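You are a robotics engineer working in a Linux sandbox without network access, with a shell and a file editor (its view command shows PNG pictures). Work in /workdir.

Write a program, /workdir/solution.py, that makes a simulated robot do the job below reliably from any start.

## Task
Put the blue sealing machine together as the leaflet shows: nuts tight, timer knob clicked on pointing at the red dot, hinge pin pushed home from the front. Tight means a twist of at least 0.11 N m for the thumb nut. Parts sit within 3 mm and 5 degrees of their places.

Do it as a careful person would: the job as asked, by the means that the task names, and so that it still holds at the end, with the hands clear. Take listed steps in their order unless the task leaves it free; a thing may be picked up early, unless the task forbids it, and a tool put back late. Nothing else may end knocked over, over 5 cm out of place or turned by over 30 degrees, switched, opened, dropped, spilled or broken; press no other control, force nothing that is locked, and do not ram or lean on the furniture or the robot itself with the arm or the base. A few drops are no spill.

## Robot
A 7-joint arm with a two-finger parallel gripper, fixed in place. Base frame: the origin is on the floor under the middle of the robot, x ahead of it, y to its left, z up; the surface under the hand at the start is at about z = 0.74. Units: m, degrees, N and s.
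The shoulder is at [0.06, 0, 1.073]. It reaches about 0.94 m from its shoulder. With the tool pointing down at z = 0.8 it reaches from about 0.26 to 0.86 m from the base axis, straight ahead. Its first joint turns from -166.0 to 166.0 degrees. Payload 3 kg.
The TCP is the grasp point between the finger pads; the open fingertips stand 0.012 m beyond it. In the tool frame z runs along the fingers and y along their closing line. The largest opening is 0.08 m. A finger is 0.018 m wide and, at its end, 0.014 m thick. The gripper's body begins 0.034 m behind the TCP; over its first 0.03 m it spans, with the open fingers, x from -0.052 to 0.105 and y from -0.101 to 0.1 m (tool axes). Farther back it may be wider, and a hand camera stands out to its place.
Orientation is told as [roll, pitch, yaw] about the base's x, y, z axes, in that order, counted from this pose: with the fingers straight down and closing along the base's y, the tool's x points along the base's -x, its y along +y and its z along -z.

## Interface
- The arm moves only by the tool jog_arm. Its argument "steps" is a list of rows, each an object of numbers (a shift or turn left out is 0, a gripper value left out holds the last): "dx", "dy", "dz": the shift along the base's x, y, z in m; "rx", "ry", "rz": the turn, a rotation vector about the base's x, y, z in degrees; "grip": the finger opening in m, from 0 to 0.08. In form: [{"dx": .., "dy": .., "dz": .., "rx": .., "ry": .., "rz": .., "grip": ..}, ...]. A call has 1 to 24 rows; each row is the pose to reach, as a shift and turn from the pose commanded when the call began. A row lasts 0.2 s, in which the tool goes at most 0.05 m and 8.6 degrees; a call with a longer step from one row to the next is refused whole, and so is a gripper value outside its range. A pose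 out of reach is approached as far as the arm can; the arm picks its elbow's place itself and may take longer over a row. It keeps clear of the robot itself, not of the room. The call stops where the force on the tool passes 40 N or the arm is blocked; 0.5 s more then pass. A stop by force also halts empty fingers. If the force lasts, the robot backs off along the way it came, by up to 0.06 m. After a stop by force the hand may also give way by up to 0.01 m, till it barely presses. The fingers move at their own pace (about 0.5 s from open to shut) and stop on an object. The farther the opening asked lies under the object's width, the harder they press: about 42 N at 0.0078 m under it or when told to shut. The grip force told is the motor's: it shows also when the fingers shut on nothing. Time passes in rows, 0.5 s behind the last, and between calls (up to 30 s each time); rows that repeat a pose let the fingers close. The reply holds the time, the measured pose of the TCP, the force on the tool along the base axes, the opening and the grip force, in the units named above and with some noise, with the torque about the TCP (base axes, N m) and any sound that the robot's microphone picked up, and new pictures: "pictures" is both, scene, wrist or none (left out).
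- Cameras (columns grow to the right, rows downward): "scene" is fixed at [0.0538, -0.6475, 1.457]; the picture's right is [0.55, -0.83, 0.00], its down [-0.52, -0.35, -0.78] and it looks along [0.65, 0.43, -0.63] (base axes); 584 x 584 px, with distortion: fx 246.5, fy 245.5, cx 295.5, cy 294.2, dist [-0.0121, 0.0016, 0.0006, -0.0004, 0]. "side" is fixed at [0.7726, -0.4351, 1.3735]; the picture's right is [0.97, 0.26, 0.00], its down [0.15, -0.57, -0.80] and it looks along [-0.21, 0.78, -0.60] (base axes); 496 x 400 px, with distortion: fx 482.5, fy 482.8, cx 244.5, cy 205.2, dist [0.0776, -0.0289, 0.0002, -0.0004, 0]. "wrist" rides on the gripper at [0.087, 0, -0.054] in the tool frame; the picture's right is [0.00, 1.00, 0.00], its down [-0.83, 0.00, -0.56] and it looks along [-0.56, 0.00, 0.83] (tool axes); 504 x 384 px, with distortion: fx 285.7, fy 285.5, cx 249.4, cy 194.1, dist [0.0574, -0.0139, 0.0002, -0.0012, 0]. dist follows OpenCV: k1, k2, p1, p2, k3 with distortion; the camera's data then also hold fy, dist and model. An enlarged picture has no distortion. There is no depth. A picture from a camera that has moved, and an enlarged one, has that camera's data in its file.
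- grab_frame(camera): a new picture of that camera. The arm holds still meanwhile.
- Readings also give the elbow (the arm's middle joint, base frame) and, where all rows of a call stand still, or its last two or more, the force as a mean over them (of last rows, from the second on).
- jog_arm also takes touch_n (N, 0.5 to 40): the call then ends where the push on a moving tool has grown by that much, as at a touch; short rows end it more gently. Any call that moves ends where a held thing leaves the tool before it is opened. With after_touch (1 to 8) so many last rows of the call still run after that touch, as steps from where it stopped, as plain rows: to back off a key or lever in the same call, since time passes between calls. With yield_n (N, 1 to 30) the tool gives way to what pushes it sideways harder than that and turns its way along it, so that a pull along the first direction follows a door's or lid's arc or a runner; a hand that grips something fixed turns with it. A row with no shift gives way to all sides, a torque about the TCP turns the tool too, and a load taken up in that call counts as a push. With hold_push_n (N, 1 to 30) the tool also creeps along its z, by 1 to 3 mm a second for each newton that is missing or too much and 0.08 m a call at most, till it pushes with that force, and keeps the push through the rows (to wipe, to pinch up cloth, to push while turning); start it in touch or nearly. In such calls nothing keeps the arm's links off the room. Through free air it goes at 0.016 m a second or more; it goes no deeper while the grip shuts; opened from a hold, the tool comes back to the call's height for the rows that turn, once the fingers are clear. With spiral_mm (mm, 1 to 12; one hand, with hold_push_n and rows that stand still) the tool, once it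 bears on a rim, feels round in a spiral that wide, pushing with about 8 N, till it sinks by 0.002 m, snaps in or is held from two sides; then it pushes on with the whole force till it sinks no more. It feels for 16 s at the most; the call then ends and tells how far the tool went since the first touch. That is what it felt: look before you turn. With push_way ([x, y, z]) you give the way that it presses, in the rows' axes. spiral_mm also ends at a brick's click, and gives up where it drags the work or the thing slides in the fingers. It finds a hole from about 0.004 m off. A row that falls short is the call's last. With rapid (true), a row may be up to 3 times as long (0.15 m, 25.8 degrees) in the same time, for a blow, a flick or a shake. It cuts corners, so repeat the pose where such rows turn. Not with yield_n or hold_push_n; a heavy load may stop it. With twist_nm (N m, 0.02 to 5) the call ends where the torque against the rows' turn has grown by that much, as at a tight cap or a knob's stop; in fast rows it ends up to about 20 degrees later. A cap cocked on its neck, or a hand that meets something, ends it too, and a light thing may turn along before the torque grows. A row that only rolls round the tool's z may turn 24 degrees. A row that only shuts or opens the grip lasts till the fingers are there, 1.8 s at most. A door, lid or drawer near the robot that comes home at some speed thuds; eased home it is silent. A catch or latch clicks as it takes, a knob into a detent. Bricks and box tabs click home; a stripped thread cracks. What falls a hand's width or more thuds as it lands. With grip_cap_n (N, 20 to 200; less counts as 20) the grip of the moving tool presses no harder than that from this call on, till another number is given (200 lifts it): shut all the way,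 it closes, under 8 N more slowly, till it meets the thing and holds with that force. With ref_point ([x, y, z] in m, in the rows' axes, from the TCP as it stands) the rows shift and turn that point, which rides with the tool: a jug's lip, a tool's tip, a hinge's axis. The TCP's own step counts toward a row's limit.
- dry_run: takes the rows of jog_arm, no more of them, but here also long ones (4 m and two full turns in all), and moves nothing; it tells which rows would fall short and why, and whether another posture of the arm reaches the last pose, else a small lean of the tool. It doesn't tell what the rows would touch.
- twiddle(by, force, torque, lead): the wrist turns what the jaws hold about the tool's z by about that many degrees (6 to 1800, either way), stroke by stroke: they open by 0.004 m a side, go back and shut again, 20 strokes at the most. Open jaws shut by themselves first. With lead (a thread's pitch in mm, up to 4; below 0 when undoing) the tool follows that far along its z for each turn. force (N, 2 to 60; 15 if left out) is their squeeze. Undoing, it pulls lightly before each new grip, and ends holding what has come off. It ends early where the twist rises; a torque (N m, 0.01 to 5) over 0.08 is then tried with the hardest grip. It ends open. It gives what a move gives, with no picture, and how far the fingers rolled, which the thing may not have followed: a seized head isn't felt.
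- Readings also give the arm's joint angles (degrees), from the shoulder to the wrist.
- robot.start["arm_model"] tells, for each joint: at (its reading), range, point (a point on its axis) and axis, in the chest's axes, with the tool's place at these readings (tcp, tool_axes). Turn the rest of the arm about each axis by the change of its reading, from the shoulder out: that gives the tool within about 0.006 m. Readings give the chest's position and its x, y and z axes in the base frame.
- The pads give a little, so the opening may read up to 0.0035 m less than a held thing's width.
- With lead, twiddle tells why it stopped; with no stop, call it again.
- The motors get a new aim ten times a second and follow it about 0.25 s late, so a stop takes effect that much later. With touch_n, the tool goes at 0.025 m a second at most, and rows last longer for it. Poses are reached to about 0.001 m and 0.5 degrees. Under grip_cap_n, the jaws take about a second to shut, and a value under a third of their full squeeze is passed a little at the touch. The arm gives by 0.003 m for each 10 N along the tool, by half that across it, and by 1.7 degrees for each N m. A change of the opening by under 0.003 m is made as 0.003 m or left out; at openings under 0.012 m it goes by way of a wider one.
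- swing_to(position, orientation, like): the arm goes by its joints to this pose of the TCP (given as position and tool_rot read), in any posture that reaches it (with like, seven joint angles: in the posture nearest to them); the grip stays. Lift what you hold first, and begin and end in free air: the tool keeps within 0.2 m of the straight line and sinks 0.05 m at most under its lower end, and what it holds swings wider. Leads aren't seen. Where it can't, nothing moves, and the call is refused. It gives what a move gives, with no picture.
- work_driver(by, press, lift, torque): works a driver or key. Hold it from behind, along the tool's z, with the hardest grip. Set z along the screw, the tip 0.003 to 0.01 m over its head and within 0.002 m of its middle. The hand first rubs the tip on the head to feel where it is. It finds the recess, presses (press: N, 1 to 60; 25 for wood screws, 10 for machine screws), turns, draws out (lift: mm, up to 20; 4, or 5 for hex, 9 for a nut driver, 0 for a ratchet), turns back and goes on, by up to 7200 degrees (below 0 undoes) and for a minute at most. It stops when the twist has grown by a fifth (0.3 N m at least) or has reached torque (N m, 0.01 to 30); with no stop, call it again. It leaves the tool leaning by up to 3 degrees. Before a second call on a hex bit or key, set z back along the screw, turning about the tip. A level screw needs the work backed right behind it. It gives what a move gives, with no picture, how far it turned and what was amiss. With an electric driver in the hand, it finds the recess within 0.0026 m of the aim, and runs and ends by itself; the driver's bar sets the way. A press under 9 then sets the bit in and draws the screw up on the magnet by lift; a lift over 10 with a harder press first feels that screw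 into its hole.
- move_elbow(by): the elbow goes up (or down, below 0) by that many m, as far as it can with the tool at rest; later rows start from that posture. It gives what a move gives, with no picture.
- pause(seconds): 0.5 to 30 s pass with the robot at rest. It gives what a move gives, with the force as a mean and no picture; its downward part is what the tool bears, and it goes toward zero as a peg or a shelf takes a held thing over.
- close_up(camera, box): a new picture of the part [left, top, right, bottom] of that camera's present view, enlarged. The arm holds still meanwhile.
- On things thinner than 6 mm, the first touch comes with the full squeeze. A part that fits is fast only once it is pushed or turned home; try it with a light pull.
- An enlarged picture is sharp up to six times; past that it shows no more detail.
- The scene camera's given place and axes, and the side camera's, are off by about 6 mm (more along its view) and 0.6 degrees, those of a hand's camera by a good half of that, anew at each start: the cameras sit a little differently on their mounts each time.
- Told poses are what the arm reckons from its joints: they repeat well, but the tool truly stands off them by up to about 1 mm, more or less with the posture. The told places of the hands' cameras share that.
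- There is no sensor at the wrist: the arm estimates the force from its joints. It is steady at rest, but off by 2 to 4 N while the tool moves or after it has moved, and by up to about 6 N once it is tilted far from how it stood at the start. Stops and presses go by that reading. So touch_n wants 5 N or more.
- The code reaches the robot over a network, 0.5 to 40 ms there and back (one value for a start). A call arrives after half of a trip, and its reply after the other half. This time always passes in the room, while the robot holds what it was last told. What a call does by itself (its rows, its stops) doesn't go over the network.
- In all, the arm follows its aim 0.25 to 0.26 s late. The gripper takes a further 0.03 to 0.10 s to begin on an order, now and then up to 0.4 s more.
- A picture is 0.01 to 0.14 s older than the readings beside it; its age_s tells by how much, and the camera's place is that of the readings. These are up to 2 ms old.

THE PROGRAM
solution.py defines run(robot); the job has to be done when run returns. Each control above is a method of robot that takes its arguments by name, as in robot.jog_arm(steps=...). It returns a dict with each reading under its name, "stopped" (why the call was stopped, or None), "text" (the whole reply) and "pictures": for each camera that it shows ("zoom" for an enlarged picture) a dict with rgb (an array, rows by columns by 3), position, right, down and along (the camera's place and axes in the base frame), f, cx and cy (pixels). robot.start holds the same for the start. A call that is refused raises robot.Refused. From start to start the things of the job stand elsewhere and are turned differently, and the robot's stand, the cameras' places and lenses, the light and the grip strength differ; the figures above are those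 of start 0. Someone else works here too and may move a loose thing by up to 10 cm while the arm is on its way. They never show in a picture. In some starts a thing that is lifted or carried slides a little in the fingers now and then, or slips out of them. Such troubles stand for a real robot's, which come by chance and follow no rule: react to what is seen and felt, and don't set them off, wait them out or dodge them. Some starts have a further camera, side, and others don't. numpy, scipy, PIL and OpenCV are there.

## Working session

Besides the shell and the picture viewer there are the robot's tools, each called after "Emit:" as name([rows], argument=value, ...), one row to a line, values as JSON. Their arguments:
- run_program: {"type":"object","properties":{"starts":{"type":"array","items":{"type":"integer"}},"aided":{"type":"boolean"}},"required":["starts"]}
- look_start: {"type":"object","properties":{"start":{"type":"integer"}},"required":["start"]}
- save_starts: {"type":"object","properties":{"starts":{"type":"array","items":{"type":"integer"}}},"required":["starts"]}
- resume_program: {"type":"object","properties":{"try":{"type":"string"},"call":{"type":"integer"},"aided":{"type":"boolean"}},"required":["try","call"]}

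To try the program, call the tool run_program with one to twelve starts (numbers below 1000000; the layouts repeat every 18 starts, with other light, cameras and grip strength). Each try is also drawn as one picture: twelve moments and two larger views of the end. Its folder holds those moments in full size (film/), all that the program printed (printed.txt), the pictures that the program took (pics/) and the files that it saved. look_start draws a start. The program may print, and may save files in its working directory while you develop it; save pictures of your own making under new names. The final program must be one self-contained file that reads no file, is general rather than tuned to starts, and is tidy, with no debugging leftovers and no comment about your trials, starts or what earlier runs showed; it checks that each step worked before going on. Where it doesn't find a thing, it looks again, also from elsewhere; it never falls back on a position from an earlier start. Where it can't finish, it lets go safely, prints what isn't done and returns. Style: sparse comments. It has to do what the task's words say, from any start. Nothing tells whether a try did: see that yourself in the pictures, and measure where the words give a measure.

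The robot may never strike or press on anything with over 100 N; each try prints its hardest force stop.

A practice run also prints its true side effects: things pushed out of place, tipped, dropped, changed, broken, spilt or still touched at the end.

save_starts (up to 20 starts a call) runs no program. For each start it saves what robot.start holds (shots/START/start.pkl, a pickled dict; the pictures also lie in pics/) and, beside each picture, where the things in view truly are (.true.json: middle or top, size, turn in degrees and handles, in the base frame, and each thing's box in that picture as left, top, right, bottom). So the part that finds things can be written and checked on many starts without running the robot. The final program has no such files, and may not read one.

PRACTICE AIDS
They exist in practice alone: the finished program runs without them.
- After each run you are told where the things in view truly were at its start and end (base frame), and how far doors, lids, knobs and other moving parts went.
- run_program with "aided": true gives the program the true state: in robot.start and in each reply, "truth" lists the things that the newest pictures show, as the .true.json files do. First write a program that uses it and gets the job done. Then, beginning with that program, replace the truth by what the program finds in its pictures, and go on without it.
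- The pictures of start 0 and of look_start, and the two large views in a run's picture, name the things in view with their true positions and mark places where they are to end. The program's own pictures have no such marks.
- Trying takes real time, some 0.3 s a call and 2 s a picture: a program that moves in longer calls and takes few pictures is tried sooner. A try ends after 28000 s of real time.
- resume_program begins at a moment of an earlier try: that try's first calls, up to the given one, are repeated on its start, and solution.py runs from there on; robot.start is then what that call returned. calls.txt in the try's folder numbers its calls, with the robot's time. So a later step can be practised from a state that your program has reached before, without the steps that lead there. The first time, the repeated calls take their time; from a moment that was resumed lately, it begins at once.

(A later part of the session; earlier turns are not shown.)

```bash
cd /workdir && cat src/g_handle.py
```

```text
# ---------------------------------------------------------------- taking and setting down

LEANS = ([(0, 0)] + [(sign * pitch, 0) for pitch in (6, 12, 17, 22, 27) for sign in (-1, 1)]
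         + list(product((-27, -22, -15, 0, 15, 22, 27), (-14, -7, 7, 14))))


class Handler(Bench):
    """Finds parts, takes them in a hold that suits their seat, and watches them in the fingers."""

    def loose(self, kind):
        return [thing for thing in self.all_of(kind) if not thing.fitted]

    def views_of(self, *points, size=50):
        view = self.arm.look()
        return [view] + [self.arm.zoom(view, point, size) for point in points if view.inside(view.project(point))]

    def refit_base(self, views, doubt=1.5):
        base = self.base
        pivot = pose(*self.arm.hand[:2, 3], base.pose[2, 3], yaw_of(base.pose))
        T, share = locate(views, BASE, base.pose, [doubt, doubt, 1, 0.15, 0.15, doubt / 3], self.bodies(base), pivot)
        if share > 0.45:
            self.move_base(T)
        return share > 0.45

    def move_base(self, T):
        change = T @ inv(self.base.pose)
        for thing in self.things:
            if thing.fitted or thing is self.base:
                thing.pose = change @ thing.pose

    def recover_base(self):
        for height, twist in ((150, 0), (230, 40), (230, -40), (180, 100)):
            self.travel(self.viewpoint(self.base.middle, height, self.arm.bearing(self.base.middle) + twist))
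            view = self.arm.look()
            if self.refit_base([view], 5):
                return
            found = detect(view, BASE, [pose(z=self.table + BED)], self.base.middle, 160)
            if found and found[0].merit > 0.3:
                return self.move_base(found[0].pose)
        raise Trouble("the base is nowhere to be seen")

    def examine(self, thing, view, any_way_up=False):
        """Looks for a thing close to its noted place and notes its pose. Returns the views that show it."""
        kind, others, arm = thing.kind, self.bodies(thing), self.arm
        views = [arm.zoom(view, thing.middle, 70 + kind.size), view] if kind.size < 80 else [view]
        lies = [pose(z=thing.pose[2, 3]) @ rotation_of(thing.pose)]
        if any_way_up:
            level = apply(thing.pose, kind.shape.points)[:, 2].min()
            lies += [raised(lie, self.table if level < self.table + 11 else level) for lie in kind.lies]
        found = detect(views[0], kind, lies, thing.middle, 22, others, 2)
        if not found or found[0].merit < 0.35:
            return []
        thing.pose = pointed(views[0], found[0].pose) if kind is KNOB else found[0].pose
        note('examine',kind.name,thing.pose,found[0].merit); shot('ex '+kind.name,views,[thing.body])
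        return views

    def outlooks(self, near):
        """Views of ever more of the table, beginning round a point."""
        arm, base = self.arm, self.base
        places = [(near, 170, 0), (near, 270, 0), (near, 200, 100), (near, 200, 175), (near, 200, -80)]
        places = [] if near is None else places
        places += [(apply(base.pose, [x, 0, -BED]) + 70 * unit(base.middle - arm.shoulder), 210, twist)
                   for x, twist in ((90, 175), (90, 90), (-110, 175), (-110, -80))]
        for point, height, twist in places:
            self.travel(self.viewpoint([*point[:2], self.table], height, arm.bearing(point) + twist), grip=80)
            yield arm.look()
        for (pitch, radius), turn in product(((10, 620), (20, 420)), (-45, -20, 5, 30, 50)):
            yield self.lookout(arm.bearing(base.middle) + turn, pitch, radius)

    def search(self, kind, near=None):
        """Finds a thing of this kind that isn't where it was, or hasn't been seen yet."""
        levels = [self.table + level for level in ((0,) if kind is HOLDER else (0, RAILS, BED + 2))]
        lies = [raised(lie, level) for level in levels for lie in kind.lies]
        refuted = []
        for view in self.outlooks(near):
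            eye = view.pose
            ahead = eye[:3, 3] + eye[:3, 2] * (self.table - eye[2, 3]) / eye[2, 2]
            found = [thing for lie in lies
                     for thing in detect(view, kind, [lie], ahead, eye[2, 3] - self.table, self.bodies(), 4)
                     if thing.merit > 0.3 and self.plausible(thing, refuted)]
            for thing in distinct(found)[:2]:
                note('candidate',kind.name,thing.pose,thing.merit)
                self.travel(self.viewpoint(thing.middle, 100 + kind.size / 6, yaw_of(view.hand)))
                if self.examine(thing, self.arm.look(), any_way_up=True) and self.plausible(thing):
                    self.things.append(thing)
                    return thing
                refuted.append(thing)
        raise Missing(f"no {kind.name} is to be seen")

    def plausible(self, thing, refuted=()):
        x, y, z = apply(inv(self.base.pose), thing.middle)
        on_base = -172 < x < 132 and abs(y) < 44
        known = self.all_of(thing.kind) + list(refuted)
        return on_base == (z > -5) and all(np.linalg.norm(thing.middle - other.middle) > 12 for other in known)

    # ------------------------------------------------------------ choosing a hold

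    def holds(self, thing):
        """Hand poses in the part's frame, with their costs."""
        kind, grip = thing.kind, GRIPS[thing.kind]
        for (cost, x, yaw), (pitch, roll) in product(grip.holds, LEANS):
            if roll and kind.size < 80:
                continue
            corner = 9.6 * abs(np.sin(np.radians(pitch))) * (1.0 if kind is COVER else 0.4 if grip.depth < 0 else 0.0)
            depth = grip.depth + corner - grip.width / 2 * abs(np.tan(np.radians(roll)))
            hold = pose(x, 0, depth, yaw, pitch, roll) @ pose(z=TIP)
            if kind.size < 80:
                hold = pose(x, 0, grip.depth + 6, yaw, pitch) @ pose(z=TIP - 6)
            yield cost + abs(pitch) / 2 + (MAKESHIFT + abs(roll) if roll else 0), self.above_table(thing, hold)

    def above_table(self, thing, hold):
        half = GRIPS[thing.kind].width / 2 + 19
        tips = apply(thing.pose @ hold, list(product((-9.6, 9.6), (-half, half), [-TIP])))
        return inv(thing.pose) @ raised(thing.pose @ hold, max(0.0, self.table - 0.3 - tips[:, 2].min()))

    def awkwardness(self, T):
        return abs(self.arm.twist(T) - 30) / 60 + max(0.0, 25 - self.arm.slack(T)) / 6

    def tightness(self, T, thing):
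        """A cost for the lack of room round the hand, infinite where it doesn't fit."""
        cloud = hand_skin(round(GRIPS[thing.kind].width + 9))
        if self.room(raised(T, 0.8), cloud, [thing]) < 0:
            return np.inf
        return max(0.0, 8 - self.room(T, cloud[cloud[:, 3] > 3], [thing])) / 3

    def seat_options(self, kind, hold, seats):
        options = [(self.base.pose @ raised(seat, GRIPS[kind].drop) @ hold, seat) for seat in seats]
        return sorted([(self.awkwardness(T), T, seat) for T, seat in options if self.within_reach(T)],
                      key=lambda option: option[0])

    def best_seat(self, thing, hold, seats):
        best = np.inf, None
        for cost, T, seat in self.seat_options(thing.kind, hold, seats):
            if cost < best[0]:
                best = min(best, (cost + self.seat_cost(thing, T, seat), seat), key=lambda option: option[0])
        return best

    def seat_cost(self, thing, T, seat):
        return self.tightness(T, thing)

    def plan(self, thing, seats):
        """The best hold for taking a part to one of its seats or, without seats, for lifting it at all."""
        options = []
        for cost, hold in self.holds(thing):
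            if self.within_reach(thing.pose @ hold) and not (seats and cost >= MAKESHIFT):
                options.append((cost + self.awkwardness(thing.pose @ hold), hold))
        least, best = np.inf, None
        for cost, hold in sorted(options, key=lambda option: option[0]):
            if cost < least:
                cost += self.tightness(thing.pose @ hold, thing)
            if cost < least and seats:
                cost += self.best_seat(thing, hold, seats)[0]
            if cost < least:
                least, best = cost, hold
        return best

    # ------------------------------------------------------------ taking

    def approach(self, thing, yaw):
        """Checks from above that a thing still lies where it did. Returns the views that show it."""
        height = 110 + max(0.0, thing.kind.size - 170) * 0.6
        for turn in (yaw, self.arm.bearing(thing.middle)):
            T = self.viewpoint(thing.middle, height, turn)
            if apply(inv(T), thing.middle)[0] > -25 or turn != yaw:
                self.travel(T, grip=80)
                view = self.arm.look()
                self.note_bare_table(view)
                views = self.examine(thing, view)
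                if views:
                    return views
        self.lose(thing, thing.middle)
        raise Trouble(f"the {thing.kind.name} is not where it was")

    def lose(self, thing, near):
        self.things.remove(thing)
        self.held, self.last_seen = None, near

    def take(self, thing, hold, views):
        arm, kind, width = self.arm, thing.kind, GRIPS[thing.kind].width
        self.travel(raised(thing.pose @ hold, 38), grip=width + 9)
        views = self.views_of(apply(thing.pose @ hold, [0, 0, -8]), size=60) + views[:1]
        free = kind.size > 30 or tilt_of(thing.pose) > 5
        sigma = [1.5, 1.5, 1.2, 0.5, 0.5, 1.0 if free else 3.0 if kind.fold else 0.01]
        T, share = locate(views, kind, thing.pose, sigma, self.bodies(thing))
        if share < 0.3:
            raise Trouble(f"the {kind.name} doesn't show as it should")
        thing.pose = T
        target = T @ self.above_table(thing, hold)
        arm.move(raised(target, 20), speed=100)
        if arm.move(target, speed=20, touch=7, free=False) and gap(arm.hand, target)[0] > 5:
            raise Trouble(f"the fingers met something beside the {kind.name}")
        arm.grip(0)
        note('take',kind.name,'hold',hold,'err',inv(target)@arm.hand,arm.opening,arm.reply['finger_force'])
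        if abs(arm.opening + 1.2 - width) > 2.8:
            arm.grip(max(arm.opening, width) + 9)
            raise Trouble(f"the fingers didn't close on the {kind.name}")
        self.held, self.in_hand = thing, inv(arm.hand) @ thing.pose
        self.in_hand[1, 3] -= apply(self.in_hand, kind.middle)[1]

    def still_held(self):
        return self.held is not None and self.arm.opening > 0.4 * GRIPS[self.held.kind].width

    def refit_held(self, views):
        """Measures how the part sits in the fingers. Returns how far it has slid."""
        thing, hand = self.held, views[0].hand
        if not self.still_held():
            raise Trouble(f"the {thing.kind.name} has left the fingers")
        spin = 0.01 if thing.kind is NUT else 2.5 if thing.kind is KNOB else 0.5
        fits = []
        for sigma in ([0.8, 0.4, 0.6, 1, 1, spin], [4, 0.6, 3, 3, 7, 2 * spin], [9, 1, 5, 5, 16, 4 * spin]):
            fits.append(locate(views, thing.kind, hand @ self.in_hand, sigma, self.bodies(thing), hand @ pose(z=-6)))
            if fits[-1][1] > 0.72:
                break
        T, share = max(fits, key=lambda fit: fit[1] + 0.08 * (fit is fits[0]))
        if share < 0.3:
            raise Trouble(f"the {thing.kind.name} can't be made out in the fingers")
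        before, self.in_hand = self.in_hand, inv(hand) @ T
        return np.linalg.norm(apply(before, thing.kind.shape.points) - apply(self.in_hand, thing.kind.shape.points), axis=1).max()

    def release(self, rise=45):
        thing = self.held
        thing.pose, self.held = self.arm.hand @ self.in_hand, None
        self.arm.grip(self.arm.opening + 8)
        if rise:
            self.arm.move(raised(self.arm.goal, rise), speed=90, dwell=1)
        return thing

    def free_places(self, kind, near):
        """Level poses on bare table within easy reach, nearest first."""
        cells = self.cells[::3, ::3].reshape(-1, 2)
        radius = np.linalg.norm(cells - self.arm.shoulder[:2], axis=1)
        cells = cells[(radius > 380) & (radius < 720) & self.is_bare(cells)]
        half = max(kind.size / 2 + 8, 38)
        patch = skin(-half, half, -38, 38, 3, 3, 8, 0)[::2]
        for cell in sorted(cells, key=lambda c: np.linalg.norm(c - near[:2])):
            for turn in (0, 30, -30, 60, -60, 90):
                T = pose(*cell, self.table, self.arm.bearing(cell) + turn)
                if self.is_bare(apply(T, patch[:, :3])).all() and self.room(T, patch) > 2:
                    yield T

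    def set_down(self, seats=()):
        """Puts the held part on bare table, if possible so that it can be taken straight to a seat."""
        arm, thing, kind, fallback = self.arm, self.held, self.held.kind, None
        lie = pose(-kind.middle[0]) @ kind.lies[0]
        for place, turn in product(islice(self.free_places(kind, arm.hand[:3, 3]), 0, 400, 7), (0, 180)):
            thing.pose = place @ pose(yaw=turn) @ lie
            target = thing.pose @ inv(self.in_hand)
            target = thing.pose @ self.above_table(thing, inv(self.in_hand))
            if self.within_reach(target, 25) and self.tightness(target, thing) < np.inf:
                fallback = target if fallback is None else fallback
                if self.plan(thing, seats) is not None:
                    fallback = target
                    break
        if fallback is None:
            raise Trouble(f"there is no room to set the {kind.name} down")
        note('set down',fallback)
        self.travel(raised(fallback, 18))
        arm.move(fallback, speed=15, touch=6, free=False)
        self.release()
        thing.pose = pose(*thing.middle[:2], self.table, yaw_of(thing.pose)) @ lie

    def choose(self, kind):
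        if not self.loose(kind):
            self.search(kind, self.last_seen)
        return min(self.loose(kind), key=lambda thing: self.radius(thing.pose))

    def fetch(self, kind, seats):
        """Ends with a part of this kind in the fingers, and returns the seat that suits the hold."""
        arm = self.arm
        for _ in range(6):
            if self.held:
                cost, seat = self.best_seat(self.held, inv(self.in_hand), seats)
                if cost < np.inf:
                    return seat
                self.set_down(seats)
            thing = self.choose(kind)
            hold = self.plan(thing, seats)
            views = self.approach(thing, arm.bearing(thing.middle) if hold is None else yaw_of(thing.pose @ hold))
            hold = direct = self.plan(thing, seats)
            hold = self.plan(thing, ()) if direct is None else hold
            if hold is None:
                raise Trouble(f"the {kind.name} can't be reached")
            self.take(thing, hold, views)
            if direct is None:
                self.set_down(seats)
        raise Trouble(f"no hold on the {kind.name} suits its seat")
```

```bash
cd /workdir && cat src/a_geom.py src/b_parts.py
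```

```text
"""Assembles the blue sealing machine. Lengths are in mm and angles in degrees throughout."""
from collections import namedtuple
from copy import copy
from functools import cached_property, lru_cache
from itertools import islice, product

import cv2
import numpy as np
from scipy.optimize import least_squares
from scipy.spatial.transform import Rotation

TIP = 10.6  # how far the fingertips stand beyond the grasp point


# ---------------------------------------------------------------- poses

def pose(x=0.0, y=0.0, z=0.0, yaw=0.0, pitch=0.0, roll=0.0):
    T = np.eye(4)
    T[:3, :3] = Rotation.from_euler("xyz", [roll, pitch, yaw], degrees=True).as_matrix()
    T[:3, 3] = x, y, z
    return T


def nudge(six):
    T = np.eye(4)
    T[:3, :3] = cv2.Rodrigues(np.radians(np.asarray(six[3:], float)))[0]
    T[:3, 3] = six[:3]
    return T


def displaced(T, six):
    """T shifted along, and turned in place about, the outer frame's axes."""
    moved = nudge(six) @ T
    moved[:3, 3] = T[:3, 3] + six[:3]
    return moved


def inv(T):
    return np.linalg.inv(T)


def apply(T, points):
    return np.asarray(points, float) @ T[:3, :3].T + T[:3, 3]


def unit(v):
    v = np.asarray(v, float)
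    return v / (np.linalg.norm(v, axis=-1, keepdims=True) + 1e-12)


def wrap(angle):
    return (angle + 180.0) % 360.0 - 180.0


def yaw_of(T):
    return float(np.degrees(np.arctan2(T[1, 0] - T[0, 1], T[0, 0] + T[1, 1])))


def tilt_of(T):
    return float(np.degrees(np.arccos(np.clip(T[2, 2], -1, 1))))


def turn_between(A, B):
    return Rotation.from_matrix(B[:3, :3] @ A[:3, :3].T).as_rotvec(degrees=True)


def gap(A, B):
    return float(np.linalg.norm(A[:3, 3] - B[:3, 3])), float(np.linalg.norm(turn_between(A, B)))


def rotation_of(T):
    return pose(*-T[:3, 3]) @ T


def raised(T, height):
    return pose(z=height) @ T


# ---------------------------------------------------------------- shapes

class Shape:
    """Edge samples to look for, and convex solids that hide them."""

    def __init__(self, step=2.5):
        self.step = step
        self.points, self.tangents, self.radii = np.zeros((0, 3)), np.zeros((0, 3)), np.zeros(0)
        self.solids = []

    def _add(self, points, tangents, radii):
        self.points = np.vstack([self.points, points])
        self.tangents = np.vstack([self.tangents, unit(np.broadcast_to(tangents, points.shape))])
        self.radii = np.r_[self.radii, np.broadcast_to(radii, len(points))]

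    def line(self, a, b, radius=0.0, step=None):
        """A sharp edge or, with a radius, both outlines of a rod or rounded edge."""
        a, b = np.array(a, float), np.array(b, float)
        n = max(2, int(np.linalg.norm(b - a) / (step or self.step) + 0.437))
        points = a + np.outer((np.arange(n) + 0.5) / n, b - a)
        for r in (radius, -radius) if radius else (0.0,):
            self._add(points, b - a, r)
        return self

    def outline(self, x0, x1, y0, y1, z, radius=0.0):
        r = radius
        corners = [(x0 + r, y0 + r), (x1 - r, y0 + r), (x1 - r, y1 - r), (x0 + r, y1 - r)]
        for a, b in zip(corners, corners[1:] + corners[:1]):
            length = np.abs(np.subtract(a, b)).max()
            self.line((*a, z - r), (*b, z - r), r, np.clip(length / 12, 1.0, self.step))
        return self

    def circle(self, centre, radius, axis=2, n=20):
        u, v = np.eye(3)[(axis + 1) % 3], np.eye(3)[(axis + 2) % 3]
        t = np.arange(n)[:, None] * 2 * np.pi / n
        self._add(centre + radius * (np.cos(t) * u + np.sin(t) * v), np.cos(t) * v - np.sin(t) * u, 0.0)
        return self

    def block(self, x0, x1, y0, y1, z0, z1, radius=0.0):
        low = np.array([x0, min(y0, y1), z0]) + radius
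        high = np.array([x1, max(y0, y1), z1]) - radius
        normals = np.vstack([np.eye(3), -np.eye(3)])
        if radius:
            t = np.arange(16) * np.pi / 8
            fan = np.c_[np.cos(t), np.sin(t), 0 * t]
            normals = np.vstack([np.roll(fan, k, axis=1) for k in range(3)])
        self.solids.append((normals, np.maximum(normals * low, normals * high).sum(1) + radius))
        return self

    def box(self, x0, x1, y0, y1, z0, z1, posts=False):
        self.block(x0, x1, y0, y1, z0, z1).outline(x0, x1, y0, y1, z1)
        for x in (x0, x1) if posts else ():
            self.line((x, y0, z0), (x, y0, z1)).line((x, y1, z0), (x, y1, z1))
        return self

    def rod(self, start, length, radius, axis=2, step=1.2):
        w, u, v = (np.eye(3)[(axis + k) % 3] for k in range(3))
        t = np.arange(16)[:, None] * np.pi / 8
        normals = np.vstack([np.cos(t) * u + np.sin(t) * v, w, -w])
        self.solids.append((normals, normals @ start + np.r_[np.full(16, radius * 0.98), length, 0]))
        return self.line(start, start + w * length, radius, step)

    def hides(self, T, eye, points, margin):
        back = inv(T)
        eye, points = apply(back, eye), apply(back, points)
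        hidden = np.zeros(len(points), bool)
        for normals, offsets in self.solids:
            room = offsets + margin - normals @ eye
            rate = (points - eye) @ normals.T
            t = room / np.where(np.abs(rate) < 1e-9, 1e-9, rate)
            enter = np.where(rate <= -1e-9, t, 0).max(1).clip(0, None)
            leave = np.where(rate > -1e-9, t, 1).min(1).clip(None, 1)
            hidden |= enter < leave
        return hidden


def finger_edges(opening):
    shape = Shape(0.7)
    for side in (-1, 1):
        inner, pad, back = (side * (opening / 2 + y) for y in (1, 9.5, 14.2))
        shape.line((-9.4, inner, -8.26), (-9.4, pad + side, -8.26)).line((-9.4, pad, -8), (-9.4, pad, 5))
        shape.line((-9.4, back, -8), (-9.4, back + 0.2 * side, 5))
    return shape


def skin(x0, x1, y0, y1, z0, z1, step, margin):
    """Points on a box, each with the room that it needs."""
    axes = [np.linspace(a, b, int(abs(b - a) / step) + 2) for a, b in ((x0, x1), (y0, y1))]
    return np.array([(x, y, z, margin) for x in axes[0] for y in axes[1] for z in (z0, z1)])


@lru_cache
def hand_skin(opening):
    boxes = [skin(-22, 22, -102, 102, 34, 65, 12, 4), skin(-31, 31, -104, 104, 65, 100, 30, 4),
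             skin(22, 52, -25, 25, 40, 100, 14, 4), skin(-116, -75, -14, 14, 46, 88, 14, 4),
             skin(-55, 55, -90, 55, 105, 260, 40, 4)]
    for side in (-1, 1):
        inner = side * opening / 2
        boxes += [skin(-9.6, 9.6, inner, inner + 14.3 * side, -TIP, 9, 3.5, 0.2),
                  skin(-11, 11, inner + 8 * side, inner + 26 * side, 11, 37, 7, 1)]
    return np.vstack(boxes)


def finger_shape(opening):
    shape = Shape()
    for side in (-1, 1):
        inner = side * opening / 2
        shape.block(-9.5, 9.5, inner, inner + side * 14, -12, 9)
        shape.block(-11, 11, inner + side * 8, inner + side * 21, 6, 20)
        shape.block(-12, 12, inner + side * 10, inner + side * 30, 18, 50)
    return shape


# ---------------------------------------------------------------- the parts

def along(x0, x1, ys, z, n):
    return np.array([(x, y, z) for x in np.linspace(x0, x1, n) for y in ys])


def ring(radius, z, n=8):
    t = np.arange(n) * 2 * np.pi / n
    return np.c_[radius * np.cos(t), radius * np.sin(t), np.full(n, float(z))]


class Kind:
    """What a sort of thing looks like.

    seed is a colour, a point that shows it and a radius beyond which that colour mostly ends;
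    probes are colours ("-" for any other) with points that show them; fold is the turn that
    changes nothing; grain is the search step in place and turn; lies are its resting poses.
    """

    def __init__(self, name, shape, seed, probes, fold, grain, lies):
        self.name, self.shape, self.seed, self.probes = name, shape, seed, probes
        self.fold, self.grain, self.lies = fold, grain, lies
        self.middle = (shape.points.min(0) + shape.points.max(0)) / 2
        self.size = np.ptp(shape.points, axis=0).max()


class Thing:
    def __init__(self, kind, T, merit=1.0):
        self.kind, self.pose, self.merit = kind, T, merit
        self.fitted = False

    @property
    def middle(self):
        return apply(self.pose, self.kind.middle)

    @property
    def body(self):
        return self.kind.shape, self.pose


BED, RAILS = 58.2, 12.0
STUDS = [(55, 25.5), (-55, -25.5), (-55, 25.5), (55, -25.5)]


def make_base():
    """Origin on the middle of the bed, x toward the knob, the front at -y."""
    s = Shape(4).block(-170.2, 129.8, -42.5, 42.5, -BED, -0.2, 4).outline(-170.2, 129.8, -42.5, 42.5, -0.2, 4)
    for k in (-1, 1):
        s.line((104 * k, -19.5, 0), (104 * k, 19.5, 0), step=2).line((-80, 37.7 * k, 0.35), (80, 37.7 * k, 0.35))
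        s.rod((95 * k, 0, 1), 7, 2).circle((95 * k, 0, 13.9), 0.77, n=6)
        for j in (-1, 1):
            s.line((81 * k, 19.5 * j, 0), (104 * k, 19.5 * j, 0))
            s.line((80.25 * k, 20.4 * j, 0.35), (80.25 * k, 37.7 * j, 0.35), step=2)
        s.box(-161.8, -128.3, 14.7 * k, 20.55 * k, 0, 38.9, posts=True)
        s.circle((-145, 14.7 * k, 28), 3.7, 1, 12).circle((-145, 20.55 * k, 28), 3.7, 1, 12)
    for x, y in STUDS:
        s.rod((x, y, 2), 11, 2.52)
    s.box(-131.7, -128, -14.7, 14.7, 0, 17.25).box(-162.2, -154.8, -14.7, 14.7, 0, 17.25)
    s.circle((96.5, -29, 0), 2.2, n=14).rod((111, -29, 0), 6, 2.95).circle((111, -29, 10.3), 1.76, n=10)
    probes = [("blue", along(-120, 118, (-25, 0, 25), 0, 2)), ("blue", along(-163, -95, (-30, 0, 30), 0, 4)),
              ("-blue", along(-74, 74, (-31, 0, 31), 0, 4)), ("dark", along(-72, 72, (-32, 32), 0, 2)),
              ("-blue", along(-150, 110, (-58, 58), 0, 5))]
    return Kind("base", s, ("dark", (0, -29, 0), None), probes, 360, (5, 3), [pose(z=BED)])


def strip(length, width, height, holes, bore):
    s = Shape(4).box(-length, length, -width, width, 0, height).outline(-length, length, -width, width, 0)
    return s.circle((holes, 0, height), bore).circle((-holes, 0, height), bore)


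def make_bar():
    probes = [("pale", along(-86, 86, (0,), 5, 4)), ("pale", along(-100, 100, (-4.5, 4.5), 4, 9)),
              ("-pale", along(-90, 90, (-14, 14), 3, 6)), ("-pale", along(-111, 111, (0,), 3, 2))]
    return Kind("insulating bar", strip(103, 7, 5, 95, 2.6), ("pale", (0, 0, 5), 20), probes, 180, (3, 2),
                [pose(), pose(z=7, roll=90)])


def make_wire():
    s = Shape(4).box(-103, -87.3, -5.9, 5.9, 0, 1.8).box(87.3, 103, -5.9, 5.9, 0, 1.8)
    s.box(-87.3, 87.3, -2.45, 2.45, 0, 1.2).circle((95, 0, 1.8), 2.7).circle((-95, 0, 1.8), 2.7)
    probes = [("grey", along(-89, 89, (0,), 1, 4)), ("grey", along(-80, 80, (0,), 1, 12)),
              ("grey", along(-95, 95, (-4.2, 4.2), 1.5, 2)), ("-grey", along(-75, 75, (-6,), 1, 8)),
              ("-grey", along(-75, 75, (6,), 1, 8)), ("-grey", along(-109, 109, (0,), 1, 2))]
    return Kind("heating wire", s, ("grey", (0, 0, 1), 10), probes, 180, (2, 1), [pose()])


def make_cover():
    s = Shape(4).box(-80, 80, -9.15, 9.15, 0, 8.8)
    s.box(-80, 80, 9.15, 19.5, 0, 1.1).box(-80, 80, -19.5, -9.15, 0, 1.1)
    probes = [("tan", along(-72, 72, (0,), 8, 4)), ("tan", along(-75, 75, (-15, 0, 15), 2, 9)),
              ("-tan", along(-70, 70, (-26, 26), 1, 6)), ("-tan", along(-89, 89, (-12, 0, 12), 4, 2))]
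    return Kind("wire cover", s, ("tan", (0, 0, 8), None), probes, 180, (4, 3), [pose()])


def make_plate():
    probes = [("dark", along(-72, 72, (0,), 3, 4)), ("dark", along(-76, 76, (-8.5, 8.5), 3, 8)),
              ("-dark", along(-70, 70, (-18, 18), 2, 6)), ("-dark", along(-87, 87, (-6, 6), 2, 2))]
    return Kind("clamp plate", strip(80, 12, 3, 55, 3.2), ("dark", (0, 0, 3), 30), probes, 180, (3, 3), [pose()])


def make_nut():
    s = Shape().rod((0, 0, 4), 11, 8.82).rod((0, 0, 0), 4, 6.5)
    s.circle((0, 0, 15), 8.82, n=36).circle((0, 0, 4), 8.82, n=36).circle((0, 0, 0), 6.5, n=24)
    s.circle((0, 0, 15), 2.8).circle((0, 0, 0), 2.8)
    probes = [("brass", ring(6.3, 14)), ("brass", ring(6, 6)), ("-brass", ring(16, 8))]
    return Kind("thumb nut", s, ("brass", (5.5, 0, 13), 22), probes, 0, (1.5, 15),
                [pose(), pose(z=15, roll=180), pose(z=8.7, pitch=90)])


def make_knob():
    """The pointer runs along -x."""
    s = Shape(1).rod((0, 0, 0), 15, 9.45).circle((0, 0, 17), 7.9, n=24)
    s.circle((0, 0, 15), 9.45, n=36).circle((0, 0, 0), 9.45, n=36).outline(-8.2, 0, -1.05, 1.05, 17.1)
    probes = [("black", ring(6.5, 15)), ("black", ring(6.5, 3)), ("-black", ring(17, 9))]
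    return Kind("timer knob", s, ("black", (4.5, 0, 14), 22), probes, 360, (1.5, 15),
                [pose(), pose(z=17, roll=180), pose(z=9.45, pitch=90)])


def make_lever():
    """Origin on the hinge axis, x toward the black grip."""
    s = Shape(4).box(-17, 17, -14, 14, -10.5, 10, posts=True).outline(-17, 17, -14, 14, -10.5)
    s.circle((0, -14, 0), 3.5, 1, 12).circle((0, 14, 0), 3.5, 1, 12).block(-10, 10, -10, 10, -20, -10)
    for x0, x1, y, z, r in (17, 235, 13.9, 10, 2.4), (235, 290, 14.4, 10.9, 3.4):
        s.block(x0, x1, -y, y, -z, z, r).outline(x0, x1, -y, y, z, r).outline(x0, x1, -y, y, 2 * r - z, r)
    probes = [("blue", along(0, 220, (0,), 8, 4)), ("dark", along(243, 283, (-6, 6), 8, 3)),
              ("blue", along(-11, 228, (-9, 9), 8, 8)), ("-blue", along(0, 220, (-26, 26), 4, 6))]
    return Kind("pressing arm", s, ("blue", (136, 0, 8), 40), probes, 360, (4, 2), [pose(z=20)])


def make_pin():
    """Origin under the head, x toward the tip."""
    s = Shape().rod((-13.5, 0, 0), 12, 8, 0, 0.8).rod((0, 0, 0), 39, 3, 0).circle((45.3, 0, 0), 0.9, 0, 6)
    s.circle((-14.4, 0, 0), 7.4, 0, 28).circle((-0.6, 0, 0), 7.4, 0, 28)
    probes = [("red", along(-12, -3, (-5, 0, 5), 3, 3)), ("-red", along(-22, 8, (-14, 14), 0, 3))]
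    return Kind("hinge pin", s, ("red", (-7.5, 0, 3), 20), probes, 360, (2, 12), [pose(z=8, pitch=7.5)])


def make_holder():
    """The pin's block, in the frame of the pin that it holds."""
    s = Shape(2).box(1, 31, -16, 16, -24, 15, posts=True).box(-14.3, 46, -25, 25, -27, -24)
    s.rod((-13.5, 0, 0), 12, 8, 0).circle((-14.4, 0, 0), 7.4, 0).rod((31, 0, 0), 8, 3, 0)
    probes = [("red", along(-12, -6, (-4, 0, 4), 5, 2)), ("-red", along(6, 26, (-11, 0, 11), 15, 3)),
              ("-grey", along(6, 26, (-11, 0, 11), 15, 3)), ("grey", along(-10, 42, (-21, 21), -24, 4))]
    return Kind("pin block", s, ("red", (-9, 0, 5), 20), probes, 360, (2, 8), [pose(z=27)])


def make_leaflet():
    """Origin on the middle of the lower edge, y pointing behind it."""
    top = np.array([0, 151, 265])
    s = Shape(8).line((-211, 0, 1), (211, 0, 1)).line(top - (211, 0, 0), top + (211, 0, 0))
    s.line((-211, 0, 1), top - (211, 0, 0)).line((211, 0, 1), top + (211, 0, 0))
    normals = np.vstack([np.eye(3), -np.eye(3), unit([0, -265, 151])])
    s.solids.append((normals, np.array([211, 190, 265, 211, 0, 0, 0.0])))
    probes = [("pale", along(-202, 202, (8, 14), 19, 2)), ("-grey", along(-224, 224, (0, 8), 10, 2)),
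              ("-pale", along(-200, 200, (-14,), 0, 9)), ("pale", along(-200, 200, (143,), 251, 9)),
              ("pale", along(-200, 200, (60,), 105, 9))]
    return Kind("leaflet", s, ("pale", (0, 143, 251), None), probes, 360, (8, 3), [pose()])


BASE, BAR, WIRE, COVER, PLATE = make_base(), make_bar(), make_wire(), make_cover(), make_plate()
NUT, KNOB, LEVER, PIN = make_nut(), make_knob(), make_lever(), make_pin()
HOLDER, LEAFLET = make_holder(), make_leaflet()

# width between the pads; height of the fingertips on the part; how far above its seat it may be let go;
# holds as (cost, x on the part, yaw), of which those from MAKESHIFT up only serve to fetch a part nearer.
Grip = namedtuple("Grip", "width depth drop holds")
MAKESHIFT = 20
AROUND = [(0, 0, yaw) for yaw in range(0, 360, 15)]
ANYWHERE = [(MAKESHIFT + abs(x) / 10, x, yaw) for x in (-69, -60, -22, 0, 22, 60, 69) for yaw in (0, 180)]
END_IN_VIEW = [(0, -22, 0), (0, 22, 180)] + ANYWHERE
CENTRED = [(0, -6, 0), (0, 6, 180), (3, -22, 0), (3, 22, 180)] + ANYWHERE
GRIPS = {
    BAR: Grip(14, -2.5, 6, END_IN_VIEW),
    WIRE: Grip(4.9, -3, 5.5, END_IN_VIEW),
    COVER: Grip(18.3, 2.2, 2, CENTRED),
    PLATE: Grip(24, -1.2, 11, CENTRED),
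    NUT: Grip(17.6, 4, 5, AROUND),
    KNOB: Grip(18.9, 6, 1, AROUND),
    LEVER: Grip(27.8, -5, 1, [(0, 137, 0), (0, 137, 180), (4, 110, 0), (4, 110, 180), (4, 165, 0), (4, 165, 180)]),
    PIN: Grip(16, -7.5, 0, [(0, -11.8, 0), (0, -11.8, 180)]),
}
```

```bash
cd /workdir && cat src/e_arm.py src/f_bench.py
```

```text
# ---------------------------------------------------------------- the arm

class Trouble(Exception):
    """A step did not go as planned; the caller looks again and retries."""


class Missing(Trouble):
    """A part can't be found anywhere."""


class Arm:
    """Moves the hand frame: origin between the pads, z up the fingers, camera on the -x side."""

    LENS = (-86.6, 0.0, 54.2)

    def __init__(self, robot):
        self.robot = robot
        self.camera, self.pads = Camera(), np.zeros(3)
        self.heard, self.bias = "", np.zeros(3)
        self.take(robot.start)
        lens = View(robot.start["pictures"]["wrist"], self.camera).told
        self.bias = lens[:3, 3] - apply(self.told, self.LENS)
        self.take(robot.start)
        self.from_lens = inv(lens) @ self.told
        self.resync()
        model = robot.start["arm_model"]
        joints = np.array(model["point"]) * 1000
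        self.shoulder = joints[1] + np.array(robot.start["chest position"]) * 1000
        self.stretch = np.linalg.norm(joints[3] - joints[1]) + np.linalg.norm(joints[4] - joints[3])
        to_wrist = joints[4] - np.array(model["tcp"]) * 1000
        self.wrist_up = abs(to_wrist @ model["axis"][6])
        self.wrist_aside = np.linalg.norm(np.cross(to_wrist, model["axis"][6]))

    def take(self, reply):
        roll, pitch, yaw = reply["tool_rot"]
        self.told = pose(*np.array(reply["position"]) * 1000 + self.bias, yaw, pitch, roll)
        self.opening = reply["grip_width"] * 1000
        self.force = np.array(reply["wrist_force"], float)
        self.heard += reply["text"]
        self.reply = reply
        return reply

    def resync(self, aim=None):
        self.aim, self.averaged = self.told.copy() if aim is None else aim, 1

    @property
    def hand(self):
        return self.told @ pose(*self.pads)

    @property
    def goal(self):
        return self.aim @ pose(*self.pads)

    def bearing(self, point):
        return float(np.degrees(np.arctan2(point[1] - self.shoulder[1], point[0] - self.shoulder[0])))

    def twist(self, T):
        """The hand's yaw from its bearing, unwrapped over the range of the last joint."""
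        return wrap(yaw_of(T) - self.bearing(T[:3, 3]) - 45) + 45

    def slack(self, T):
        """How much farther the arm could stretch at this pose."""
        back = apply(inv(T), self.shoulder) - [0, 0, self.wrist_up]
        return self.stretch - np.hypot(np.hypot(*back[:2]) - self.wrist_aside, back[2])

    def between(self, A, B, speed, rate=6.0):
        bearings = self.bearing(A[:3, 3]), self.bearing(B[:3, 3])
        yaw = self.twist(B) - self.twist(A) + wrap(bearings[1] - bearings[0])
        leans = [turn_between(pose(yaw=yaw_of(T)), T) for T in (A, B)]
        turn = np.hypot(yaw, np.linalg.norm(leans[1] - leans[0]))
        rows = max(1, int(np.ceil(max(gap(A, B)[0] / (0.2 * speed), turn / rate))))
        path = []
        for s in np.arange(1, rows + 1) / rows:
            s -= 0.04 * np.sin(2 * np.pi * s)
            T = nudge([0, 0, 0, *(leans[0] + s * (leans[1] - leans[0]))]) @ pose(yaw=yaw_of(A) + s * yaw)
            T[:3, 3] = A[:3, 3] + s * (B[:3, 3] - A[:3, 3])
            path.append(T @ pose(*-self.pads))
        return path

    def path(self, targets, speed, rate=6.0):
        return [T for A, B in zip([self.goal, *targets], targets) for T in self.between(A, B, speed, rate)]

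    def row(self, T):
        values = np.r_[(T[:3, 3] - self.aim[:3, 3]) / 1000, turn_between(self.aim, T)]
        return dict(zip(("dx", "dy", "dz", "rx", "ry", "rz"), map(float, values)))

    def reaches(self, *targets):
        path = self.path(targets, 150)
        rows = [self.row(T) for T in path[::-(len(path) // 24 + 1)][::-1]]
        return "short by" not in self.robot.dry_run(steps=rows)["text"]

    def move(self, *targets, speed=150.0, grip=None, touch=None, free=True, dwell=0, spin=False):
        """Goes through the targets at `speed` mm/s, setting the grip past the first of several.

        True if a touch of `touch` N ended the move.
        """
        path = self.path(targets, speed, 20.1 if spin else 6.0)
        path += path[-1:] * dwell
        grip_from = len(self.path(targets[:1], speed)) if len(targets) > 1 else 0
        options = {"touch_n": touch} if touch else {"rapid": True} if spin else {}
        while path:
            leg, path = path[:24], path[24:]
            rows = [self.row(T) for T in leg]
            if grip is not None and 0 <= grip_from < len(rows):
                rows[grip_from]["grip"] = min(grip / 1000, 0.08)
            grip_from -= len(rows)
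            stopped = self.take(self.robot.jog_arm(steps=rows, **options))["stopped"]
            if stopped and touch and "as was asked" in stopped:
                places = np.array([T[:3, 3] for T in [self.aim] + leg])
                line = np.linspace(places[:-1], places[1:], 30).reshape(-1, 3)
                nearest = np.linalg.norm(line - self.told[:3, 3], axis=1).argmin()
                self.aim = leg[nearest % len(leg)].copy()
                self.aim[:3, 3] = line[nearest]
                self.averaged = min(self.averaged, 3)
                return True
            if stopped:
                self.resync()
                raise Trouble(stopped)
            self.aim = leg[-1]
        if free:
            # The commanded pose is never told: keep the record of it on the mean of the readings.
            self.averaged = 1 if gap(self.aim, self.told)[0] > 2.5 else min(self.averaged + 1, 8)
            shift = (self.told[:3, 3] - self.aim[:3, 3]) / self.averaged
            self.aim = displaced(self.aim, [*shift, *turn_between(self.aim, self.told) / self.averaged])
        return False

    def settle(self, target):
        """Goes to a nearby pose and trims what friction leaves of the error."""
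        self.move(target, speed=25, dwell=1)
        for _ in range(2):
            error = target[:3, 3] - self.hand[:3, 3]
            if np.linalg.norm(error) > 0.45:
                self.move(pose(*0.7 * error) @ self.goal, free=False, dwell=1)

    def sweep(self, poses, shut, opening):
        self.grip(shut)
        self.move(*poses, spin=True, free=False)
        self.grip(opening)

    def grip(self, opening):
        self.take(self.robot.jog_arm(steps=[{"grip": float(np.clip(opening / 1000, 0, 0.08))}]))
        if self.reply["stopped"]:
            self.resync()

    def look(self):
        picture = self.robot.grab_frame(camera="wrist")["pictures"]["wrist"]
        return View(picture, self.camera, self.from_lens @ pose(*self.pads), self.opening)

    def zoom(self, view, point, size):
        """An enlarged picture, `size` mm wide, round a point of the present view."""
        frame = np.array([view.width, view.height])
        half = view.focal[0] * size / 2 / max(apply(inv(view.pose), point)[2], 20)
        half = np.clip(half / view.width, 1 / 12, 0.45) * frame
        middle = np.clip(view.project(point), half, frame - half)
        box = [int(round(v)) for v in np.r_[middle - half, middle + half]]
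        picture = self.robot.close_up(camera="wrist", box=box)["pictures"]["zoom"]
        return View(picture, self.camera, self.from_lens @ pose(*self.pads), self.opening)


# ---------------------------------------------------------------- the work place

class Bench:
    """Keeps track of where things are, and takes the hand safely among them."""

    CARRY = 135.0
    CLUTTER = 32.0

    def __init__(self, robot):
        self.arm = Arm(robot)
        self.table = 740.0
        self.things, self.base = [], None
        self.held, self.in_hand, self.last_seen = None, None, None
        self.cells = np.dstack(np.meshgrid(*[np.arange(-1100, 1100, 5.0)] * 2))
        self.bare = np.zeros(self.cells.shape[:2], np.uint8)

    def all_of(self, kind):
        return [thing for thing in self.things if thing.kind is kind]

    def bodies(self, *but):
        held = [] if self.held in (None, *but) else [(self.held.kind.shape, self.arm.hand @ self.in_hand)]
        return held + [thing.body for thing in self.things if thing not in (self.held, *but)]

    def note_bare_table(self, view):
        warm, yellow, light = np.moveaxis(hues(view.rgb) - np.float32(view.camera.wood), 2, 0)
        rough = cv2.morphologyEx(light, cv2.MORPH_GRADIENT, np.ones((3, 3))) > 0.3
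        wood = (np.abs(cv2.blur(warm, (3, 3))) + np.abs(cv2.blur(yellow, (3, 3))) < 0.17) & ~rough & view.clear
        points = np.dstack([self.cells, np.full(self.bare.shape, self.table)])
        pixels = view.project(points)
        bare = pick_pixels(wood, pixels) & view.inside(pixels) & (np.linalg.norm(points - view.pose[:3, 3], axis=2) < 700)
        self.bare |= cv2.erode(cv2.medianBlur(np.uint8(bare), 3), np.ones((5, 5)))

    def is_bare(self, points):
        return pick_pixels(self.bare, (points[..., :2] - self.cells[0, 0]) / 5) > 0

    def room(self, T, cloud, but=()):
        """The least clearance of a cloud of points, carried at T, from the table and all on it."""
        points, need = apply(T, cloud[:, :3]), cloud[:, 3]
        floor = self.table + self.CLUTTER * ((need > 3) & ~self.is_bare(points))
        least = (points[:, 2] - floor - need).min()
        for thing in self.things:
            near = np.linalg.norm(points - thing.middle, axis=1) < 0.7 * thing.kind.size + 30
            if thing in (self.held, *but) or not near.any():
                continue
            local = apply(inv(thing.pose), points[near])
            for normals, offsets in thing.kind.shape.solids:
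                upper = normals @ thing.pose[2, :3] > -0.3
                least = min(least, ((local @ normals[upper].T - offsets[upper]).max(1) - need[near]).min())
        return least

    def within_reach(self, T, slack=8):
        return self.arm.slack(T) > slack and -100 < self.arm.twist(T) < 190 and self.radius(T) > 260

    def radius(self, T):
        return float(np.linalg.norm(T[:2, 3] - self.arm.shoulder[:2]))

    def drawn_in(self, T, by):
        return pose(*(by * unit(self.arm.shoulder[:2] - T[:2, 3]))) @ T

    def cloud(self):
        cloud = hand_skin(round(self.arm.opening))
        if self.held is None:
            return cloud
        points = apply(self.in_hand, self.held.kind.shape.points[::3])
        return np.vstack([cloud, np.c_[points, np.full(len(points), 3.0)]])

    def aloft(self, T):
        """The pose above T, drawn in if need be, in which the hand clears everything but the leaflet."""
        lowest = apply(T, self.cloud()[:, :3])[:, 2].min()
        T = raised(T, max(0.0, self.table + self.CARRY - 15 - lowest))
        while self.arm.slack(T) < 6:
            T = self.drawn_in(T, 2)
        return T

    def travel(self, T, grip=None):
        """Rises, goes over to T round the leaflet and comes down to it."""
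        arm, cloud = self.arm, self.cloud()
        up, over = self.aloft(arm.goal), self.aloft(T)
        for inward in (0, 50, 100, 170, 250):
            way = [up] + [self.drawn_in(P, min(inward, self.radius(P) - 330)) for P in (up, over) if inward] + [over]
            poses = [P for A, B in zip(way, way[1:]) for P in arm.between(A, B, 100)]
            if min(self.room(P, cloud) for P in poses) > min(3, self.room(up, cloud), self.room(over, cloud)) - 2:
                break
        way = [B for A, B in zip(way, way[1:] + [T]) if max(gap(A, B)) > 0.01]
        arm.move(up, *way or [T], speed=170, grip=grip, dwell=1)

    # ------------------------------------------------------------ looking

    def lookout(self, bearing, pitch=10, radius=540):
        T = pose(*self.arm.shoulder[:2], self.table + 340, bearing) @ pose(radius, pitch=pitch)
        self.travel(T, grip=None if self.held else 80)
        return self.arm.look()

    def viewpoint(self, point, height, yaw):
        """A free pose near the one that shows a point from this height, the camera facing along yaw."""
        T = pose(point[0], point[1], point[2] + height, yaw) @ pose(87 - 0.5 * (height + 54))
        T[2, 3] = max(T[2, 3], self.table + self.CARRY)
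        while self.radius(T) > 300 and (self.arm.slack(T) < 15 or self.room(T, hand_skin(80)) < 5):
            T = self.drawn_in(T, 8)
        return T

    def sighted(self, views, kind, levels, least, radius=420):
        things = []
        for view in views:
            eye = view.pose
            ahead = eye[:3, 3] + eye[:3, 2] * min((self.table - eye[2, 3]) / eye[2, 2], 560)
            others = self.bodies(*self.all_of(kind))
            things += detect(view, kind, [raised(kind.lies[0], self.table + level) for level in levels], ahead, radius, others, 7)
        return [thing for thing in distinct(things) if thing.merit > least]

    def blue_bearing(self):
        view = View(self.arm.robot.start["pictures"]["scene"], Camera())
        points = np.c_[self.cells.reshape(-1, 2), np.full(self.bare.size, self.table + 40)]
        points = points[(np.abs(np.hypot(*points[:, :2].T) - 650) < 300) & (points[:, 0] > 0)]
        points = points[tint(view, "blue", points) > 0.8]
        return float(np.median([self.arm.bearing(p) for p in points])) if len(points) > 30 else 0.0

    def find_base(self):
        first = self.blue_bearing()
        for turn in (0, 15, -15, 40, -40, 65, -65):
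            view = self.lookout(np.clip(first + turn, -100, 100))
            self.arm.camera.wood = wood_of([view])
            found = self.sighted([view], BASE, [0], 0.36)
            if found:
                return found[0]
        raise Trouble("the base is nowhere to be seen")

    def calibrate(self, distant):
        """Learns how the camera sits on the hand from the base, seen from several sides, and the fingers."""
        arm, base, camera, views = self.arm, self.base, self.arm.camera, []
        for twist, height in ((170, 150), (85, 110), (-80, 150), (0, 100)):
            self.travel(self.viewpoint(base.middle, height, arm.bearing(base.middle) + twist))
            views.append(arm.look())
        fits = [(view, *locate([view], BASE, base.pose, [6, 6, 4, 0.6, 0.6, 0.8])) for view in views + distant]
        marks = [(view, *view.edges_of(BASE.shape, T)[:2]) for view, T, share in fits if share > 0.6]
        if len(marks) < 3:
            raise Trouble("the base can't be measured")
        views += [arm.zoom(views[-1], apply(arm.hand, [-9, side * (arm.opening / 2 + 7), 0]), 45) for side in (-1, 1)]
        of_fingers, edges = [copy(view) for view in views], finger_edges(arm.opening)
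        for view in of_fingers:
            view.fingers = []
        first = pose(*base.pose[:2, 3], self.table + BED, yaw_of(base.pose))
        sigma = np.array([4, 4, 7, 0.5, 0.5, 0.5, 10, 10, 1.5, 0.08, 0.08, 2, 0.7, 0.7, 0.7])

        def sights(x, fingers=True):
            camera.mount, base.pose = x[:6], first @ nudge(x[6:12])
            return ([(view, *base.body, ()) for view, _, _ in marks]
                    + [(view, edges, view.hand @ pose(*x[12:]), ()) for view in of_fingers if fingers])

        def misses(x):
            sights(x, False)
            return np.concatenate([x / sigma] + [(view.project(apply(base.pose, local)) - pixels).ravel() / 4
                                                 for view, local, pixels in marks])

        x, share, _ = adjust(sights, sigma, (2.2, 2.0, 1.5, 1.0, 0.6, 0.5), least_squares(misses, 0 * sigma).x)
        sights(x)
        camera.doubt, arm.pads, self.table = 1.5, arm.pads + x[12:], base.pose[2, 3] - BED
        note('calib',camera.mount,arm.pads,share,[round(f[2],2) for f in fits],base.pose)

    def survey(self):
        self.things = []
        self.base = self.find_base()
        self.things.append(self.base)
        bearing = self.arm.bearing(self.base.middle)
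        for turn in (0, 20, -20):
            ahead = self.lookout(bearing + turn, -28, 470)
            self.things += self.sighted([ahead], LEAFLET, [0], 0.3, 330)[:1]
            if self.all_of(LEAFLET):
                break
        views = [self.lookout(bearing + turn) for turn in (-25, 0, 25)]
        self.arm.camera.wood = wood_of(views)
        self.calibrate(views)
        for leaflet in self.all_of(LEAFLET):
            leaflet.pose = locate([ahead], LEAFLET, leaflet.pose, [8, 8, 2, 0.1, 0.1, 1.5], self.bodies(leaflet))[0]
        for view in views:
            self.note_bare_table(view)
        for kind, level, number in ((LEVER, 0, 1), (HOLDER, 0, 1), (PLATE, RAILS, 2), (BAR, RAILS, 1),
                                    (COVER, RAILS, 1), (WIRE, RAILS, 1), (NUT, 0, 4), (KNOB, 0, 1)):
            self.things += self.sighted(views, kind, [level], 0.35)[:number]
```

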